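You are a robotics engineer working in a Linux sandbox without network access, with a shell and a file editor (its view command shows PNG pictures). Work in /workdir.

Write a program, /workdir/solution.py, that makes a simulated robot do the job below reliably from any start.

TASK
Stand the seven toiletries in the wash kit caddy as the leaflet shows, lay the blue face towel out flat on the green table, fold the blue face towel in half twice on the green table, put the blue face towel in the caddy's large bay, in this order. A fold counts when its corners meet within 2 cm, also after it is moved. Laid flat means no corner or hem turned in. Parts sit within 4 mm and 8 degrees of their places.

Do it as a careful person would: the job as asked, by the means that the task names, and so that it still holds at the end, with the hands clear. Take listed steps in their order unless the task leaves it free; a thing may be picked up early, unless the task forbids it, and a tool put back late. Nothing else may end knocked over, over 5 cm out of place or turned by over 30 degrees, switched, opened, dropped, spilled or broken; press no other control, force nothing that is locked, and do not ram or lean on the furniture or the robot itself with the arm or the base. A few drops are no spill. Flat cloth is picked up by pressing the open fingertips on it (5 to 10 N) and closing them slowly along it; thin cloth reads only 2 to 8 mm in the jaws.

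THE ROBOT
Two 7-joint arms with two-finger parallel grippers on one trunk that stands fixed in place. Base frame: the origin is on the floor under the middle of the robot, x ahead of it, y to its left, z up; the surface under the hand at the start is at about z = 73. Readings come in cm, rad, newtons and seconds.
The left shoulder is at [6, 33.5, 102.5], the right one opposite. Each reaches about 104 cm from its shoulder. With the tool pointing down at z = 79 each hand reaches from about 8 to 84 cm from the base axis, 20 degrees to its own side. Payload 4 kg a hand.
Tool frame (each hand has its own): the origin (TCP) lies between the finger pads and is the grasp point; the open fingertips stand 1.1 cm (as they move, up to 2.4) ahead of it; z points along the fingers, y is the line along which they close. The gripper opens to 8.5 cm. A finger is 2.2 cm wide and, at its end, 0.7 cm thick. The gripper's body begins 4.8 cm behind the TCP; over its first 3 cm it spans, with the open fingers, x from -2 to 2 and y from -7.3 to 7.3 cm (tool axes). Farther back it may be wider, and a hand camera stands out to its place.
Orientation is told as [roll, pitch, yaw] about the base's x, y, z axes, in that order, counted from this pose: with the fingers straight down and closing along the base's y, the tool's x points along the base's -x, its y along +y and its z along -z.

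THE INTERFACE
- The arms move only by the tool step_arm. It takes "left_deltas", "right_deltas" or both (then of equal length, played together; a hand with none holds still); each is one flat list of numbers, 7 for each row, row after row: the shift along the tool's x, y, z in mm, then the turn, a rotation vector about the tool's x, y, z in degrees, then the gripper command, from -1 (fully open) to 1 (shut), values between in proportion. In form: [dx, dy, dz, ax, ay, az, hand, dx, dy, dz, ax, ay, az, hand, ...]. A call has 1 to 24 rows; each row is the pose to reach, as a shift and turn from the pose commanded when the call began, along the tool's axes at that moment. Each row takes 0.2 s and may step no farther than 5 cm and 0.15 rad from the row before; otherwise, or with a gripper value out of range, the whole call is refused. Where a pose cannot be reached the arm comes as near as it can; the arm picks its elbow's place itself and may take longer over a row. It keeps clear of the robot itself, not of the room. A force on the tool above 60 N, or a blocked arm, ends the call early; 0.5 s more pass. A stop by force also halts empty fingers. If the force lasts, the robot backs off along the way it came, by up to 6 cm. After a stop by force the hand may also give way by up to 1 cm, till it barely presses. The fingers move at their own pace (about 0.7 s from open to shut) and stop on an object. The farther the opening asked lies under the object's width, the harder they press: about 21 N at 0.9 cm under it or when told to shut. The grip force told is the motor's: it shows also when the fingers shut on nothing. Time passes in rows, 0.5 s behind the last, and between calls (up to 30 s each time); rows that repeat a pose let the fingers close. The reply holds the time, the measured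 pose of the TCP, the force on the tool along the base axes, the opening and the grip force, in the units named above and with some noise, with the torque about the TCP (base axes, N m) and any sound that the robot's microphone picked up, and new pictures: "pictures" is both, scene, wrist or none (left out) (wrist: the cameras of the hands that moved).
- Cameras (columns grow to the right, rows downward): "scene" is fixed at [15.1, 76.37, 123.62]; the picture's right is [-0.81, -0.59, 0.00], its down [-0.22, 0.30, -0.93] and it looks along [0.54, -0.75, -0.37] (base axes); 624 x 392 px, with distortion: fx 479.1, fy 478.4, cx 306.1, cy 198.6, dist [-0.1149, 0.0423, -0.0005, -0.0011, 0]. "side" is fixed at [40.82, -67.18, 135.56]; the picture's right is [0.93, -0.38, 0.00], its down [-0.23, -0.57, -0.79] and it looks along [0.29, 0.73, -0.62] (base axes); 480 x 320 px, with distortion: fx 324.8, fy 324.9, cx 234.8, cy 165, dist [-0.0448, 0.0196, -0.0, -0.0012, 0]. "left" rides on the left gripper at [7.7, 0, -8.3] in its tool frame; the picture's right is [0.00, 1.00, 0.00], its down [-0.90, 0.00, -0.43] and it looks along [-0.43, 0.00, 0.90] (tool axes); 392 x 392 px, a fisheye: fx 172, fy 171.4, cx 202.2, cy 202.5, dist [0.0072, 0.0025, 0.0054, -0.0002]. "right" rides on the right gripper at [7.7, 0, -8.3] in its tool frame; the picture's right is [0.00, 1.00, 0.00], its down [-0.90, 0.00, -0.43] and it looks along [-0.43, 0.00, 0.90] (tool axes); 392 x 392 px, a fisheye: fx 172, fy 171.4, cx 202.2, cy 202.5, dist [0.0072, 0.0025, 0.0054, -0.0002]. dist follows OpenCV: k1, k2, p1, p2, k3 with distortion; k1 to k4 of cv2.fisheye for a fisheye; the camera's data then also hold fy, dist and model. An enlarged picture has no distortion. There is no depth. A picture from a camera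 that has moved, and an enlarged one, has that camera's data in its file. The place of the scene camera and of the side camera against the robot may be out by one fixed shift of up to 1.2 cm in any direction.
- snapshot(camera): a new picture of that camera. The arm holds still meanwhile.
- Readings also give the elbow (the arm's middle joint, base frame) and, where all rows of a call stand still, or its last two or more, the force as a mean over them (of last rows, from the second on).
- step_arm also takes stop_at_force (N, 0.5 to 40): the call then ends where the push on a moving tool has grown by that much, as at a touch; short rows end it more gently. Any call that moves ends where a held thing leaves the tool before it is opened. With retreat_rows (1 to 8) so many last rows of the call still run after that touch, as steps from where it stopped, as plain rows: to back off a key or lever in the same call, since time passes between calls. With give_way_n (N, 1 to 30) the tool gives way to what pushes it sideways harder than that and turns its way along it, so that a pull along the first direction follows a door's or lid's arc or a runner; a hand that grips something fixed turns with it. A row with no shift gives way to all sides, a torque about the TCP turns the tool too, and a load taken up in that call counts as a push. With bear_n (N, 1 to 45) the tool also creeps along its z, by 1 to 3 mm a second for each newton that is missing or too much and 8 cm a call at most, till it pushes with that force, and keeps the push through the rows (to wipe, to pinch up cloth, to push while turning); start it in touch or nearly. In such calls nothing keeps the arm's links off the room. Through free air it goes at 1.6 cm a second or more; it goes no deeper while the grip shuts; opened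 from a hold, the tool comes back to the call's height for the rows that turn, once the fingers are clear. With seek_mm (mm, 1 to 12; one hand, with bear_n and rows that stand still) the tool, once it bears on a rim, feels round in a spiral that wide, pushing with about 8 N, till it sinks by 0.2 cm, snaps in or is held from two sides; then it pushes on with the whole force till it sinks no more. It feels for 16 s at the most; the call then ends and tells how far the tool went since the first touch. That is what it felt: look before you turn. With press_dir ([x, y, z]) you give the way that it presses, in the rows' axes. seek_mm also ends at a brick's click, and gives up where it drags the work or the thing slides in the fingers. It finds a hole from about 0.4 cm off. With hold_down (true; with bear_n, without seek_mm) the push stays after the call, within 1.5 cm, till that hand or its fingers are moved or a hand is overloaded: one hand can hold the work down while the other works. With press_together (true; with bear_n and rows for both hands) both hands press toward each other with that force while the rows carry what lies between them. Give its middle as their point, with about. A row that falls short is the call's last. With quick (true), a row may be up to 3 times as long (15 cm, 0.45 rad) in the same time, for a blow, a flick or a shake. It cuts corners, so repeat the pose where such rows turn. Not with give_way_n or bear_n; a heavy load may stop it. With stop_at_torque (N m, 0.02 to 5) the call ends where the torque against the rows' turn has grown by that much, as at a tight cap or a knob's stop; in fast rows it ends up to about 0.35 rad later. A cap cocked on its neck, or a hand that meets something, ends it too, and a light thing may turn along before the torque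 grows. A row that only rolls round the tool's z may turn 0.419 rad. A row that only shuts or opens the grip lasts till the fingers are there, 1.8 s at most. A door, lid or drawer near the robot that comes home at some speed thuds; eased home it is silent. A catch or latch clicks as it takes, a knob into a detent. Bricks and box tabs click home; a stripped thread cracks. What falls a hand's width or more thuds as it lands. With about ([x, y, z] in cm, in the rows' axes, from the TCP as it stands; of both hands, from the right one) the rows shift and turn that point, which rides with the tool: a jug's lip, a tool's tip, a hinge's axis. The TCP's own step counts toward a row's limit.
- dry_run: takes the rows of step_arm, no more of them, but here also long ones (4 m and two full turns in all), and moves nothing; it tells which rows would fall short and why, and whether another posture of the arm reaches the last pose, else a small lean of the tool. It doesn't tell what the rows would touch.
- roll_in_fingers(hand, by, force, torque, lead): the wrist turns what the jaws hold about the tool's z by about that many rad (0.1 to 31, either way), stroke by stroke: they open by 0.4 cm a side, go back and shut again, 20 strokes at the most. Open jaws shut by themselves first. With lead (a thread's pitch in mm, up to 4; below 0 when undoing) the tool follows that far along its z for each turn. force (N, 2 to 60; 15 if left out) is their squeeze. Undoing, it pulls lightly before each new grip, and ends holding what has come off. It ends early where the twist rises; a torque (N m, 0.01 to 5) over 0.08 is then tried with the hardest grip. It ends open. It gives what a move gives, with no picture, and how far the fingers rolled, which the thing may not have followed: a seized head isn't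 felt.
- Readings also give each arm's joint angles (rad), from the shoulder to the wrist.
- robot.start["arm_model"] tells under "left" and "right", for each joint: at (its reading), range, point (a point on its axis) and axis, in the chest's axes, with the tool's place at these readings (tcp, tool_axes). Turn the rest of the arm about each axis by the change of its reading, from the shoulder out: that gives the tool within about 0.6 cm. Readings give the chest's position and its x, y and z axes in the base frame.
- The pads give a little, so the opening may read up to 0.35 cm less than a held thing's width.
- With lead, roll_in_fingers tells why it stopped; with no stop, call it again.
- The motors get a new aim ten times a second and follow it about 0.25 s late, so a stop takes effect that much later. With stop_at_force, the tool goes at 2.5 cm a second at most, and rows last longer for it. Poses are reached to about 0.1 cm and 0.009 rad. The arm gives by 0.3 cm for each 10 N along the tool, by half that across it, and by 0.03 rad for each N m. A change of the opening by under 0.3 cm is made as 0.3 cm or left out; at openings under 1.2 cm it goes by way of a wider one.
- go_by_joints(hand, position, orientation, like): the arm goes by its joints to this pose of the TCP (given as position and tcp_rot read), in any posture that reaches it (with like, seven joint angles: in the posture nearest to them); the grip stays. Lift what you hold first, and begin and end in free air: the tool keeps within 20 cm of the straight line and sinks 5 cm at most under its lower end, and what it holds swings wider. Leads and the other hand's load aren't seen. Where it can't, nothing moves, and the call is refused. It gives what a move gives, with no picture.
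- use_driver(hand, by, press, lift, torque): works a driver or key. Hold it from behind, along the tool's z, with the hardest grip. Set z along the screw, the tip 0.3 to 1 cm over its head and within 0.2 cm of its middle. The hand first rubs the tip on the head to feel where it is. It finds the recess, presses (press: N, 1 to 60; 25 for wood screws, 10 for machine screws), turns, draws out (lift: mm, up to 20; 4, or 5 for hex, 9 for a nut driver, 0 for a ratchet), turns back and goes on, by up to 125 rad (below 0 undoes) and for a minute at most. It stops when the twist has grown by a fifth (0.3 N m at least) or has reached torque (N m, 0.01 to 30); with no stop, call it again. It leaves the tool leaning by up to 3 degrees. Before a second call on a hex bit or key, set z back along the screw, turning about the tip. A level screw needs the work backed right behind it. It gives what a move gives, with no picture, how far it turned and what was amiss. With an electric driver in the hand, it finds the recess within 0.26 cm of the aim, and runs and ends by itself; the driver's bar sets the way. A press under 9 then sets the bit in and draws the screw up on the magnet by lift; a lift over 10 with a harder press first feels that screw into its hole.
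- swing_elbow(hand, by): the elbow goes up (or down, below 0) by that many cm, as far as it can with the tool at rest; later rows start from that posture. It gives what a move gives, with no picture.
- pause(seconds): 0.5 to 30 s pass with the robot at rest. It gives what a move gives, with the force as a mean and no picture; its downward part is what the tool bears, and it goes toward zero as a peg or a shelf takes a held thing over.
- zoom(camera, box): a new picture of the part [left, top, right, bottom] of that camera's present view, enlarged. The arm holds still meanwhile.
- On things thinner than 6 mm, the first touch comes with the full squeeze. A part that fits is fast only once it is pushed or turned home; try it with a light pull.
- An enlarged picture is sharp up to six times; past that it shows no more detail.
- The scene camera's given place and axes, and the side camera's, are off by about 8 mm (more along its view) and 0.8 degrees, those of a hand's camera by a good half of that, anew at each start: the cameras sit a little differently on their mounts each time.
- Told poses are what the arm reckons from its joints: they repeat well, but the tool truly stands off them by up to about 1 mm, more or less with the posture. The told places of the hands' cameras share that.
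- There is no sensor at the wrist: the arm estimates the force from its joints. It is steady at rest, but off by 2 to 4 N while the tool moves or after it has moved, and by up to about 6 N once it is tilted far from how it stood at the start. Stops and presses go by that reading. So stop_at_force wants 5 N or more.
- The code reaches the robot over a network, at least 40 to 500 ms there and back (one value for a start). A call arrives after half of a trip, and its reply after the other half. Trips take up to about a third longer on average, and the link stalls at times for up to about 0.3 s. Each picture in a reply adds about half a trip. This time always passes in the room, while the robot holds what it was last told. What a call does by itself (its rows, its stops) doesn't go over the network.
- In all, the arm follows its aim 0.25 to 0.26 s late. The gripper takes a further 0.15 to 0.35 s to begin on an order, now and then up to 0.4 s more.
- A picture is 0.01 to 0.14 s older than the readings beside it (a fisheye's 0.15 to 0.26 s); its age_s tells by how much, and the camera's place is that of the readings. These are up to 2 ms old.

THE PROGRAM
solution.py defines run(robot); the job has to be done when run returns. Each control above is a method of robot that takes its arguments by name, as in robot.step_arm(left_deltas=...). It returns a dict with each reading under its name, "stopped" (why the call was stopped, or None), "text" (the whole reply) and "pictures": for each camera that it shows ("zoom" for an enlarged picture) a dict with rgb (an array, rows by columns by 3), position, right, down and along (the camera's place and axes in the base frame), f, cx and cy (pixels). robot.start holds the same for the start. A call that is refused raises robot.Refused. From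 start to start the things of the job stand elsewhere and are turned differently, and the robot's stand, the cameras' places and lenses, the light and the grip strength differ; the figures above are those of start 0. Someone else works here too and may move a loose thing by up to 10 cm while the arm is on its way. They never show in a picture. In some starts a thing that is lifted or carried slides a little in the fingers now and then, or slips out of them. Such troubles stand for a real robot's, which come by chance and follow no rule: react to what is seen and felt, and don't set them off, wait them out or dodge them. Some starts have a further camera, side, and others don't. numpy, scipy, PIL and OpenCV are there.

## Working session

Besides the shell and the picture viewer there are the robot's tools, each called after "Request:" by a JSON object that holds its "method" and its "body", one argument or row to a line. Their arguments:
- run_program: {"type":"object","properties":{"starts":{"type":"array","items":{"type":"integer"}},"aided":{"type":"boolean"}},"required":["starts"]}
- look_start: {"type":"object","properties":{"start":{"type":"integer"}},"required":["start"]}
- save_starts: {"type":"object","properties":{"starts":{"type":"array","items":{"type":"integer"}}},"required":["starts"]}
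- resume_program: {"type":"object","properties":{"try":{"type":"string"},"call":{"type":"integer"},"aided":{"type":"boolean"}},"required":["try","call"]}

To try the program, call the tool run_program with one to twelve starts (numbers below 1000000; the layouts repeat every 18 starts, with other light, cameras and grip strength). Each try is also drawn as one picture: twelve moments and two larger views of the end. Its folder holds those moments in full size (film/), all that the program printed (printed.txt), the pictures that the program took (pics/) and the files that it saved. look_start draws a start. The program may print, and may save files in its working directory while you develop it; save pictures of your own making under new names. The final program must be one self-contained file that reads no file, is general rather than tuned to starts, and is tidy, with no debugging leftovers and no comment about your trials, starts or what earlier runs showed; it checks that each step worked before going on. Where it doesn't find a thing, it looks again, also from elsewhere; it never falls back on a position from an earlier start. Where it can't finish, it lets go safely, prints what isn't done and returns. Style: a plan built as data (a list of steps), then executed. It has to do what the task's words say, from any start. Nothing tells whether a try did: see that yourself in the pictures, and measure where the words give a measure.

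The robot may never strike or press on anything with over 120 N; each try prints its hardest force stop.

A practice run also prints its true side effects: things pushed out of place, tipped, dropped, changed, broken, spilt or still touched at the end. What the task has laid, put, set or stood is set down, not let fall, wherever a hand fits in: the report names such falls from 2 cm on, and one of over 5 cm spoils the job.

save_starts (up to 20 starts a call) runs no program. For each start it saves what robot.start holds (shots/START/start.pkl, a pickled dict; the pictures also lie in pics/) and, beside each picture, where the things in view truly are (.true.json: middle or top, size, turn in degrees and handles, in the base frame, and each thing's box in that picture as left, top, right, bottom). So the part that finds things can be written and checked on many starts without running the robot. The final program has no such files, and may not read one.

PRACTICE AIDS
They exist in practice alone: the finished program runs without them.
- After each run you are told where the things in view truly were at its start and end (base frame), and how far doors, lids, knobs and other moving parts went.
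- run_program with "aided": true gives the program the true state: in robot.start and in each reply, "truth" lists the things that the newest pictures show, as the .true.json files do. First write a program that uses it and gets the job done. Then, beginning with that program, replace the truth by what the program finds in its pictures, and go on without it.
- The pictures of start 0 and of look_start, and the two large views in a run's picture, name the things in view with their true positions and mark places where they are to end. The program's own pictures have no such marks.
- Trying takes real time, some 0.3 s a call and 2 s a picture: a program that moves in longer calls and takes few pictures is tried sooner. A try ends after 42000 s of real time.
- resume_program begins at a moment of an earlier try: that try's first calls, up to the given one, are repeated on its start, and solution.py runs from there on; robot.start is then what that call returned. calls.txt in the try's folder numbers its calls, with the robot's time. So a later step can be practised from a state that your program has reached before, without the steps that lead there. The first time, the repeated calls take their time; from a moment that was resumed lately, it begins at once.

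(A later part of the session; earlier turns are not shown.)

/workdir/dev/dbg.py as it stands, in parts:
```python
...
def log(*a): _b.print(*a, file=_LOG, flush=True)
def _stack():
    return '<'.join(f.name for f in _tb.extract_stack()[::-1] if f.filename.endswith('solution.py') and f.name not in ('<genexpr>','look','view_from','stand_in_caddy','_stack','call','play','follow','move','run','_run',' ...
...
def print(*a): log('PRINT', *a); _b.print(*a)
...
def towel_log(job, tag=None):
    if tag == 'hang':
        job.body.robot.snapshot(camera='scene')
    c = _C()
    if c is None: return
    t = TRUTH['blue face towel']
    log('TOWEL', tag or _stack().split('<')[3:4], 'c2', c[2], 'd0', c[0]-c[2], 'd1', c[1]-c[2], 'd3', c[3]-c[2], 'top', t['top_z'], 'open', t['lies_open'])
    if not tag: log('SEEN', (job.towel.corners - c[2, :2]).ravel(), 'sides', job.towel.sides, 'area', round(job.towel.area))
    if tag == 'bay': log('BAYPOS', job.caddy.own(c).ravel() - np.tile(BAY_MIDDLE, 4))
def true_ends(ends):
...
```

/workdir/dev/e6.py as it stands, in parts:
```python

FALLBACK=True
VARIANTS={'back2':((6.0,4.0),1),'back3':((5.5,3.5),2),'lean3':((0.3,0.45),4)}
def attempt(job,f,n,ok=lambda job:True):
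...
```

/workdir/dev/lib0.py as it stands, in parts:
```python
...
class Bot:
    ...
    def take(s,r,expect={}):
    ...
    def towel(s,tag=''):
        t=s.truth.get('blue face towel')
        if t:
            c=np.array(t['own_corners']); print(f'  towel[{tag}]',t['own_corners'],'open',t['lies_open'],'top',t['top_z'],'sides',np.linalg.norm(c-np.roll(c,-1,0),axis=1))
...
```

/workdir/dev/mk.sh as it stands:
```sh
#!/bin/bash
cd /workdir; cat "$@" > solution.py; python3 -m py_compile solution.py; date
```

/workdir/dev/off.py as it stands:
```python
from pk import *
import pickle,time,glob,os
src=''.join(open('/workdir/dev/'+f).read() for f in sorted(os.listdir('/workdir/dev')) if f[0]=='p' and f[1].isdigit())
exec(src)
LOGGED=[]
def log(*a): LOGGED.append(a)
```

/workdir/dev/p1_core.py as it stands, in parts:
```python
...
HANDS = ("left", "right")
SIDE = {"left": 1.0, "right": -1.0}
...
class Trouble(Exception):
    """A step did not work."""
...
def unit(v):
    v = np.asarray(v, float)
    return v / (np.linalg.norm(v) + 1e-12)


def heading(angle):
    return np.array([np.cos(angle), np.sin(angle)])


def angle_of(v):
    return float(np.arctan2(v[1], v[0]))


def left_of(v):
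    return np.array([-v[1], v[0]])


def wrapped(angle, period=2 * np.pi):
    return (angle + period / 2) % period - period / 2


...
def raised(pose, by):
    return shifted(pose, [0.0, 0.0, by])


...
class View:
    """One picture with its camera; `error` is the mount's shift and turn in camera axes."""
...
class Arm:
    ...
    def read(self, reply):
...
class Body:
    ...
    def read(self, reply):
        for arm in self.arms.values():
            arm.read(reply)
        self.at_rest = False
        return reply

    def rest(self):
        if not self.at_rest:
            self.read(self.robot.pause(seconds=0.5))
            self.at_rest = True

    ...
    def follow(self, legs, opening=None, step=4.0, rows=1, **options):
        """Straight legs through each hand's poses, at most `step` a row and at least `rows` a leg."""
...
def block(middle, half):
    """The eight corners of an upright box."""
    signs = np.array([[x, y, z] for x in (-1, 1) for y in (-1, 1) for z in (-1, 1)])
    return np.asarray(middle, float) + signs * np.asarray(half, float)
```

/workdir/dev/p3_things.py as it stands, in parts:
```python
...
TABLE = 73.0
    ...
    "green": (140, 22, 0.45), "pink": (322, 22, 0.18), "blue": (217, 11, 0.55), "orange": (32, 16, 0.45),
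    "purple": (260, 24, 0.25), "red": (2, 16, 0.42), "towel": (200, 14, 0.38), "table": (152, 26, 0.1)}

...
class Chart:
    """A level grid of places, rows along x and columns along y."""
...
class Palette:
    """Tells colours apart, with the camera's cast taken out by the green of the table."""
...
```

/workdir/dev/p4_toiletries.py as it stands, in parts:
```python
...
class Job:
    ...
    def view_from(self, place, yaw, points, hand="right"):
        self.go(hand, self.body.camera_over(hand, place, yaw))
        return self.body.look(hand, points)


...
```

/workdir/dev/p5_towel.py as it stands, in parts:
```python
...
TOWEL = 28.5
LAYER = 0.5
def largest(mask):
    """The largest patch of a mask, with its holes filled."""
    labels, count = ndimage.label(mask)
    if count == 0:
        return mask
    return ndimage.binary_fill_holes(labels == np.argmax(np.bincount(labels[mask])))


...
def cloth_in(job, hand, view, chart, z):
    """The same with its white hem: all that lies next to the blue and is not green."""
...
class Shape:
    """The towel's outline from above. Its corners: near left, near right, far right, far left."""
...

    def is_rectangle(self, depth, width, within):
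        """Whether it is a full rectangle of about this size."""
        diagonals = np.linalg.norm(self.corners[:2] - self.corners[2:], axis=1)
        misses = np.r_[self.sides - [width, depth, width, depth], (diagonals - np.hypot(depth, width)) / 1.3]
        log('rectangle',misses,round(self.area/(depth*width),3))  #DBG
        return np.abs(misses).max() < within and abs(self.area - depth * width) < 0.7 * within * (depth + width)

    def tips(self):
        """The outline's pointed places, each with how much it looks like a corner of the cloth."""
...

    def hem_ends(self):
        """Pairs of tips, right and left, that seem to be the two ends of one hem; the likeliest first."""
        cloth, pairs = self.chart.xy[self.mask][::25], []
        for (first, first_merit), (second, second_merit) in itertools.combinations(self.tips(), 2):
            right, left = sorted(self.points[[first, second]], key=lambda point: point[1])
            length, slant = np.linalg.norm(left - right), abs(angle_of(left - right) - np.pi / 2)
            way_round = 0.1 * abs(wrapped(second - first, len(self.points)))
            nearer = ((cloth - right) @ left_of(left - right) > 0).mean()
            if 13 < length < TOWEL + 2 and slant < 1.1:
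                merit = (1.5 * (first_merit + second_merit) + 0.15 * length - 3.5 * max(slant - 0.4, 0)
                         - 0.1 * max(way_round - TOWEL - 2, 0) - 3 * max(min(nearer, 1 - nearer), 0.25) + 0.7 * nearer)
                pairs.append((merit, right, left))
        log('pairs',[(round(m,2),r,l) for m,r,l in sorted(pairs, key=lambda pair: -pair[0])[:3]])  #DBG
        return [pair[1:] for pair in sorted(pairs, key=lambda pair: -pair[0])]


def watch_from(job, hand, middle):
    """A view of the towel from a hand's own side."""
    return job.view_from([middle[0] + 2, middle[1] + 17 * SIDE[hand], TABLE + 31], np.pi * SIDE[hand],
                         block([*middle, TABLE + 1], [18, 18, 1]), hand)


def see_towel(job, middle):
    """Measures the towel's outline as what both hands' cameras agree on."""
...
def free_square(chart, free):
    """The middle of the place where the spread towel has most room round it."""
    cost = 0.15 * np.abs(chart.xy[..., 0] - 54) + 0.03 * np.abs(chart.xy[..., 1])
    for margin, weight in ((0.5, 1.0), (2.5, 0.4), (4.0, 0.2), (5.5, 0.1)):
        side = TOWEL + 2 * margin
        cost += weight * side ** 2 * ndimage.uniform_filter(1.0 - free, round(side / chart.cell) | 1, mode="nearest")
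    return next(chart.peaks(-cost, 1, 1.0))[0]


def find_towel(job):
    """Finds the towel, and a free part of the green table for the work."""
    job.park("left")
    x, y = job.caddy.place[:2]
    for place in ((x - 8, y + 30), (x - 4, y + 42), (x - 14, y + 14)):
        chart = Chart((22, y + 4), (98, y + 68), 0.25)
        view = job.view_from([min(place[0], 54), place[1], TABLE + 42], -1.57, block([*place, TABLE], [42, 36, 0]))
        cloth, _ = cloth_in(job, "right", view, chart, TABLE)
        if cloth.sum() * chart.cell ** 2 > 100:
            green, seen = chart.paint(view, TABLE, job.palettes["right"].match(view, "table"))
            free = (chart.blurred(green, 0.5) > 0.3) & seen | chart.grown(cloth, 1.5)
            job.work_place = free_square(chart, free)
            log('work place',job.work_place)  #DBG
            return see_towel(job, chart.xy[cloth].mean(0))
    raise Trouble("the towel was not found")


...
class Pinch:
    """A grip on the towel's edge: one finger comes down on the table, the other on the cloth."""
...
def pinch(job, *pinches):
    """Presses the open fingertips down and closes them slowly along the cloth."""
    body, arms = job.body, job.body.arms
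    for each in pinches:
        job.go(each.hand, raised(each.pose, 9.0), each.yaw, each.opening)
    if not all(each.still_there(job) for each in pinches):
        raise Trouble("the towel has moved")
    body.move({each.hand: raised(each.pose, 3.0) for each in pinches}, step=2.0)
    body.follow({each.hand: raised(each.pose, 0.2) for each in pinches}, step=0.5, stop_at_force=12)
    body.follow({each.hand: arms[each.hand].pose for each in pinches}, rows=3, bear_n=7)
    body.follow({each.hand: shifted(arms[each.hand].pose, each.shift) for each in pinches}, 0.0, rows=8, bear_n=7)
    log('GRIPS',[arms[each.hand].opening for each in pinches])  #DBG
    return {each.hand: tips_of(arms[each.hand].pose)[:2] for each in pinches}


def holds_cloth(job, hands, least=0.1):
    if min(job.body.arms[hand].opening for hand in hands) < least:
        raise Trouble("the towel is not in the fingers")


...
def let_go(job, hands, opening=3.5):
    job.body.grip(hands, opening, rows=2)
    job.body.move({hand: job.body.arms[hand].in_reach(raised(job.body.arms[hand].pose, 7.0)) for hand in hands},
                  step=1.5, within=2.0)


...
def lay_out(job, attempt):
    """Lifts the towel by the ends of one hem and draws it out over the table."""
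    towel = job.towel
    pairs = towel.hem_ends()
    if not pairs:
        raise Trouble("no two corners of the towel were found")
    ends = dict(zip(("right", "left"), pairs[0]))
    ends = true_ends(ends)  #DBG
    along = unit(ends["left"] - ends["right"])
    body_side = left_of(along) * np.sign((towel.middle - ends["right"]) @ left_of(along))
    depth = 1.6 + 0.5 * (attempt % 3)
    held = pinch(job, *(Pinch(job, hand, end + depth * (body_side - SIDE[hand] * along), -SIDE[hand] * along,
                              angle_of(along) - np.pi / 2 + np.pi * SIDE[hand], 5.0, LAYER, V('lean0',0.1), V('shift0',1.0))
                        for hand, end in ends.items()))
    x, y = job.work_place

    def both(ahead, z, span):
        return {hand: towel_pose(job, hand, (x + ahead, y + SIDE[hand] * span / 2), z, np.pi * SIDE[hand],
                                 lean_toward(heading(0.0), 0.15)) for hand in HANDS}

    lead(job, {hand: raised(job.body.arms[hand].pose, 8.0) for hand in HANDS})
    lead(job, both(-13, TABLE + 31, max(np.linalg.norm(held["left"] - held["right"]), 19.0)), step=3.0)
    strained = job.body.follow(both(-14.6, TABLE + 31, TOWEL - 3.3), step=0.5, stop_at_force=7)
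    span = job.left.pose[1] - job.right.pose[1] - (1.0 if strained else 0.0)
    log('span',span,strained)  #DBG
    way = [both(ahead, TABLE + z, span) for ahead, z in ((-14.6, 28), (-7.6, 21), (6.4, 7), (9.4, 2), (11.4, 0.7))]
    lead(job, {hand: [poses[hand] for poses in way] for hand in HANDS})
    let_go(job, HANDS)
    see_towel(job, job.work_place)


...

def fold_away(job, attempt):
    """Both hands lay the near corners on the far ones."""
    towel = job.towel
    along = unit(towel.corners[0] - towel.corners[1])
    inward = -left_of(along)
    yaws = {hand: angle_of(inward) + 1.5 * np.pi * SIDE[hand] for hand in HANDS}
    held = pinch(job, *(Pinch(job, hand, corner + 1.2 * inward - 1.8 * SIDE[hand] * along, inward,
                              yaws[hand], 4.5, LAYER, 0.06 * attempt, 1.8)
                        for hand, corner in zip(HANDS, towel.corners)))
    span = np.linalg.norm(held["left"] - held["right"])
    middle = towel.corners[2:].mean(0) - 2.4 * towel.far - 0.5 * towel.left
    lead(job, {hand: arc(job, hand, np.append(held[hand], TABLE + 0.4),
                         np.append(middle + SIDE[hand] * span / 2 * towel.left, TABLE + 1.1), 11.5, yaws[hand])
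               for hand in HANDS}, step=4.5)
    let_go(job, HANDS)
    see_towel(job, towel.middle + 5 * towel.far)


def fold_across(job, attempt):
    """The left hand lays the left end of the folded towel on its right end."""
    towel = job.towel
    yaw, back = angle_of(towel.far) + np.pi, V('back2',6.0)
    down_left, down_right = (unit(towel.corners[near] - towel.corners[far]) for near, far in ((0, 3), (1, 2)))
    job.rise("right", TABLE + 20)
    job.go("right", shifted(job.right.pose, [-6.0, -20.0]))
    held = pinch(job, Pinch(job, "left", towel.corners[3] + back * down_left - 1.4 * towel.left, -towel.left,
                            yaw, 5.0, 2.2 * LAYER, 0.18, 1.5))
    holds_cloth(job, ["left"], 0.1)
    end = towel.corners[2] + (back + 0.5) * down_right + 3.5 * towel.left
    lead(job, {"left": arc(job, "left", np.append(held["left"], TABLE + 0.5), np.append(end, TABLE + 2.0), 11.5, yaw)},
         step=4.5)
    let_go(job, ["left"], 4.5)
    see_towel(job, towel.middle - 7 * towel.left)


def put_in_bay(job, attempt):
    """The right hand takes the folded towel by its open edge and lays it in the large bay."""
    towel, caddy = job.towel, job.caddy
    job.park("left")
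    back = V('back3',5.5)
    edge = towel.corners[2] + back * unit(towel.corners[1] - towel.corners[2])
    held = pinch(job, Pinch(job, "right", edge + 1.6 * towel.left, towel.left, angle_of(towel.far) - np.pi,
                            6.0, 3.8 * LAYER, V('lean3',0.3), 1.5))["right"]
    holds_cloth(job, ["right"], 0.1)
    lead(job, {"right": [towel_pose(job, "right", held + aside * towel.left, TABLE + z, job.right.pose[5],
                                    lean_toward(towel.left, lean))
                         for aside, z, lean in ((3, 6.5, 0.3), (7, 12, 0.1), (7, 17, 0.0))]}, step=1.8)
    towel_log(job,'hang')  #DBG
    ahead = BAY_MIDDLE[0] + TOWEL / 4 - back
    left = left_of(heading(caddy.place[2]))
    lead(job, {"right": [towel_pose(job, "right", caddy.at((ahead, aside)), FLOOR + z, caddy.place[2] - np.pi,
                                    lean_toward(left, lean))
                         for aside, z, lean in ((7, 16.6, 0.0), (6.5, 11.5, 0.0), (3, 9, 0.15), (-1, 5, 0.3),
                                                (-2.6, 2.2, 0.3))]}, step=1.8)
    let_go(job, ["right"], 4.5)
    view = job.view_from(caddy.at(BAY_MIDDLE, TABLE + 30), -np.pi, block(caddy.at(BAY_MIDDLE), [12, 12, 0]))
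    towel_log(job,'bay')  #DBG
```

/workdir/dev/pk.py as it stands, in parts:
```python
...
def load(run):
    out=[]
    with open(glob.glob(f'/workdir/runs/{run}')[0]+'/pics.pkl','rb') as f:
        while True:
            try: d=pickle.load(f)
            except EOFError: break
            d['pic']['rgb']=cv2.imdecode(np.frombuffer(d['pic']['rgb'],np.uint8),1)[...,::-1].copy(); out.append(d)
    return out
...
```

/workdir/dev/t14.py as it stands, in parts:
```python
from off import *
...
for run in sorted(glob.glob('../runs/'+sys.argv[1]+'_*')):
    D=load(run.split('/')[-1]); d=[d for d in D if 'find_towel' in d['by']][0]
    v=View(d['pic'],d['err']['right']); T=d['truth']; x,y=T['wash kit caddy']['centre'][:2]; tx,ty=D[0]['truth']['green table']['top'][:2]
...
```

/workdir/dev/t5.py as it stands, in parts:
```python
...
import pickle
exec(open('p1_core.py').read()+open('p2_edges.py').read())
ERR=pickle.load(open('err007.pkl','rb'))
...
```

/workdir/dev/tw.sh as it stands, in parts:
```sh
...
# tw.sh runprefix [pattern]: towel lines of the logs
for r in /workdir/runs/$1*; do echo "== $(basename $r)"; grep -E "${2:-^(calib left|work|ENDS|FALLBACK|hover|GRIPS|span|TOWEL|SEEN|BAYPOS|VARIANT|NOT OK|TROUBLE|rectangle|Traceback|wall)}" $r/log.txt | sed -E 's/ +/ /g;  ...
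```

```bash
cd /workdir/dev; python3 - <<'E'
s=open('p3_things.py').read()
s=s.replace('"table": (152, 26, 0.1)','"table": (152, 26, 0.17)')
open('p3_things.py','w').write(s)
s=open('p5_towel.py').read()
def rep(a,b):
    global s
    assert a in s, a
    s=s.replace(a,b)
rep("cost = 0.15 * np.abs(chart.xy[..., 0] - 54) + 0.03 * np.abs(chart.xy[..., 1])","cost = 0.12 * np.abs(chart.xy - [54.0, 0.0]).sum(2)")
a=s.index('    def hem_ends(self):'); b=s.index('def watch_from')
s=s[:a]+'''    def hem_ends(self):
        """The two tips that seem most to be the ends of one hem: for each hand, a tip and the way into it."""
        cloth, pairs = self.chart.xy[self.mask][::25], []
        far_hem_bonus = 0.7 if self.area < 0.8 * TOWEL ** 2 else -0.2
        for (first, first_merit), (second, second_merit) in itertools.combinations(self.tips(), 2):
            ends = sorted((first, second), key=lambda index: -self.points[index, 1])
            left, right = self.points[ends]
            length, slant = np.linalg.norm(left - right), abs(angle_of(left - right) - np.pi / 2)
            way_round = 0.1 * abs(wrapped(second - first, len(self.points)))
            nearer = ((cloth - right) @ left_of(left - right) > 0).mean()
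            if 13 < length < TOWEL + 2 and slant < 1.1:
                pairs.append((1.5 * (first_merit + second_merit) + 0.15 * length - 3.5 * max(slant - 0.4, 0)
                              - 0.1 * max(way_round - TOWEL - 2, 0) - 3 * max(min(nearer, 1 - nearer), 0.25)
                              + far_hem_bonus * nearer, ends))
        log('pairs',[(round(m,2),self.points[e].ravel()) for m,e in sorted(pairs)[::-1][:3]])  #DBG
        if not pairs:
            raise Trouble("no two corners of the towel were found")
        return {hand: (self.points[index], unit(np.take(self.points, [index - 12, index + 12], 0, mode="wrap").mean(0)
                                                - self.points[index]))
                for hand, index in zip(HANDS, max(pairs)[1])}


'''+s[b:]
a=s.index('    pairs = towel.hem_ends()'); b=s.index('    x, y = job.work_place')
s=s[:a]+'''    ends, pinches = towel.hem_ends(), []
    true_ends({h: e[0] for h, e in ends.items()})  #DBG
    along = unit(ends["left"][0] - ends["right"][0])
    body_side = np.sign((towel.middle - ends["right"][0]) @ left_of(along))
    depth = 1.6 + 0.4 * (attempt % 3)
    for hand, (tip, into) in ends.items():
        turn, straight = -SIDE[hand] * body_side, angle_of(-SIDE[hand] * along)
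        hem = heading(straight + np.clip(wrapped(angle_of(into) - turn * np.pi / 4 - straight), -0.45, 0.45))
        log('hem turn',hand,np.degrees(wrapped(angle_of(into) - turn * np.pi / 4 - straight)).round())  #DBG
        pinches.append(Pinch(job, hand, tip + depth * (hem + turn * left_of(hem)), hem,
                             angle_of(-SIDE[hand] * hem) - np.pi / 2 + np.pi * SIDE[hand], 5.0, LAYER, 0.1, 1.0))
    held = pinch(job, *pinches)
'''+s[b:]
rep('''19.0)), step=3.0)
    strained = job.body.follow(both(-14.6, TABLE + 31, TOWEL - 3.3), step=0.5, stop_at_force=7)
''','''19.0)), step=1.6)
    strained = job.body.follow(both(-14.6, TABLE + 31, TOWEL - 3.0), step=0.5, stop_at_force=14)
    job.body.rest(2.0)
''')
rep('''    log('GRIPS',''','''    body.follow({each.hand: raised(arms[each.hand].pose, 0.9) for each in pinches}, rows=2)
    log('GRIPS',''')
rep("TABLE + 1.1), 11.5","TABLE + 1.3), 11.5")
rep('''    holds_cloth(job, ["right"], 0.1)''','''    holds_cloth(job, ["right"], 0.85)''')
rep('''    let_go(job, HANDS)
    see_towel(job, towel.middle + 5''','''    towel_log(job,'hang')  #DBG
    let_go(job, HANDS)
    see_towel(job, towel.middle + 5''')
rep('''    let_go(job, ["left"], 4.5)''','''    towel_log(job,'hang')  #DBG
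    let_go(job, ["left"], 4.5)''')
open('p5_towel.py','w').write(s)
s=open('p1_core.py').read()
rep('''    def rest(self):
        if not self.at_rest:
            self.read(self.robot.pause(seconds=0.5))''','''    def rest(self, seconds=0.5):
        if not self.at_rest:
            self.read(self.robot.pause(seconds=seconds))''')
open('p1_core.py','w').write(s)
s=open('dbg.py').read()
rep("log('TOWEL', tag or _stack().split('<')[3:4],","log('TOWEL', tag or '', _stack().split('<')[1 if tag else 2][:11],")
open('dbg.py','w').write(s)
s=open('e6.py').read()
rep("FALLBACK=True\n","")
rep("    find_towel(job)\n","""    for t in job.toiletries:
        if not t.stowed and t.name in TRUTH:
            c=np.array(TRUTH[t.name]['centre']); job.view_from([c[0],c[1],c[2]+24],-1.57,block(c,[9,9,0])); t.foot=None
    find_towel(job)
""")
open('e6.py','w').write(s)
E
cat > ts.py <<'E'
# compact towel summary: ts.py runprefix
import sys,glob,re,numpy as np
def nums(s): return [float(x) for x in re.findall(r'-?\d+\.?\d*',s)]
def f(a): return ','.join(f'{x:.1f}' for x in a)
for r in sorted(glob.glob('/workdir/runs/'+sys.argv[1]+'*')):
    s=int(r.split('start')[1]); print(f'== {s} L{s%18}',end=' ')
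    for l in open(r+'/log.txt'):
        l=l.strip()
        if l.startswith('ENDS'): n=nums(l); print(f'\n  ends{n[0]:.0f}{n[2]:.0f} e{max(n[1],n[3]):.1f}',end=' ')
        elif l.startswith('GRIPS'): print('g'+'/'.join(map(str,nums(l))),end=' ')
        elif l.startswith('span') and 'None' not in l: print(l[:10],end=' ')
        elif l.startswith('VARIANT'): print(l[8:].replace(' ','='),end=' ')
        elif l.startswith('TOWEL') and 'find_towel' not in l:
            m=re.search(r'c2 \[(.*?)\] d0 \[(.*?)\] d1 \[(.*?)\] d3 \[(.*?)\] top (\S+) open (\S+)',l); c2,d0,d1,d3=[np.array(nums(m[i])) for i in (1,2,3,4)]
            h='hang' in l
            if h and '-h' not in sys.argv: continue
            P=np.array([d0,d1,0*d1,d3]); D=np.linalg.norm(P[:,None]-P[None],axis=2); H=np.linalg.norm(P[:,None,:2]-P[None,:,:2],axis=2)
            if 'fold_away' in l: print(('(' if h else '')+f'F1 L[{f(d0-d3)}] R[{f(d1)}] c3[{f(d3[:2])}]',end=') ' if h else '\n  ')
            elif 'fold_across' in l or 'put_in' in l: print(('(' if h else '')+('F2' if 'across' in l else 'BAY')+f' c2[{f(c2[:2])}] 0[{f(d0)}] 1[{f(d1)}] 3[{f(d3)}] max{H.max():.1f}/{D.max():.1f}',end=') ' if h else '\n  ')
            else: print(f'open{m[6]} top{m[5]} c2[{f(c2[:2])}] c3[{f(d3)}] c1[{f(d1[:2])}]',end=' ')
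        elif l.startswith('rectangle'): n=nums(l); print(f'r{min(n[:6]):.1f}..{max(n[:6]):.1f}',end=' ')
        elif l.startswith('BAYPOS'): print('pos',f(nums(l)[4:6]),end=' ')
        elif l.startswith(('TROUBLE','NOT OK','Traceback')): print('!!'+l[:70],end=' ')
    print()
E
cd ..; dev/mk.sh dev/p[1-5]_*.py dev/e6.py dev/dbg.py; cd dev; python3 t14.py 010; python3 - <<'E'
from off import *
class J:
    def others(s): return []
for run in ('010_start126','010_start136'):
    D=[d for d in load(run) if 'watch_from' in d['by']]; job=J(); job.palettes={h:Palette() for h in HANDS}
    for a,b in zip(D[:6:2],D[1:6:2]):
        m=np.array(a['truth']['blue face towel']['own_corners'])[:,:2].mean(0); ch=Chart(m-24,m+24,.08)
        masks,seen=zip(*(cloth_in(job,d['cam'],View(d['pic'],d['err'][d['cam']]),ch,73.3) for d in (a,b)))
        S=Shape(ch,largest(np.any(masks,0)&np.all(np.array(masks)|~np.array(seen),0))); e=S.hem_ends(); print({h:(p,np.degrees(angle_of(i)).round()) for h,(p,i) in e.items()},[float(x[0]) for x in LOGGED[-1][1]])
E
```

```text
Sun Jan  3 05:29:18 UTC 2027
start126 [ -9.45 -19.25] 29.75
start127 [-8.2  -8.75] 43.25
start136 [-7.45 -7.45] 40.75
{'left': (array([75.73, 25.4 ]), np.float64(-109.0)), 'right': (array([74.84,  0.53]), np.float64(99.0))} [7.22, 5.77, 5.09]
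{'left': (array([42.94, 21.29]), np.float64(-40.0)), 'right': (array([45.62, -7.3 ]), np.float64(53.0))} [7.08, 6.54, 6.0]
{'left': (array([71.33, 22.29]), np.float64(-130.0)), 'right': (array([73.88, -6.92]), np.float64(-171.0))} [8.68, 8.64, 8.15]
{'left': (array([57.05, 25.19]), np.float64(-99.0)), 'right': (array([48.55,  3.93]), np.float64(72.0))} [6.89, 5.76, 5.45]
{'left': (array([33.31, 29.52]), np.float64(-44.0)), 'right': (array([30.92,  1.12]), np.float64(44.0))} [6.84, 6.61, 5.6]
{'left': (array([33.37, 29.5 ]), np.float64(-47.0)), 'right': (array([30.82,  1.14]), np.float64(41.0))} [7.02, 6.94, 5.91]
```

```bash
cd /workdir/dev; sed -i 's/cost = 0.12 \* np.abs(chart.xy - \[54.0, 0.0\]).sum(2)/cost = chart.xy @ [0.1, 0.3]/; s/((0.5, 1.0), (2.5, 0.4), (4.0, 0.2), (5.5, 0.1))/((0.5, 1.0), (2.5, 0.5), (4.0, 0.15), (6.0, 0.04))/' p5_towel.py; python3 t14.py 010; cd ..; dev/mk.sh dev/p[1-5]_*.py dev/e6.py dev/dbg.py
```

```text
start126 [ -8.95 -19.  ] 30.0
start127 [-14.45 -22.25] 29.75
start136 [ -8.95 -16.95] 31.25
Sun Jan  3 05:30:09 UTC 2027
```

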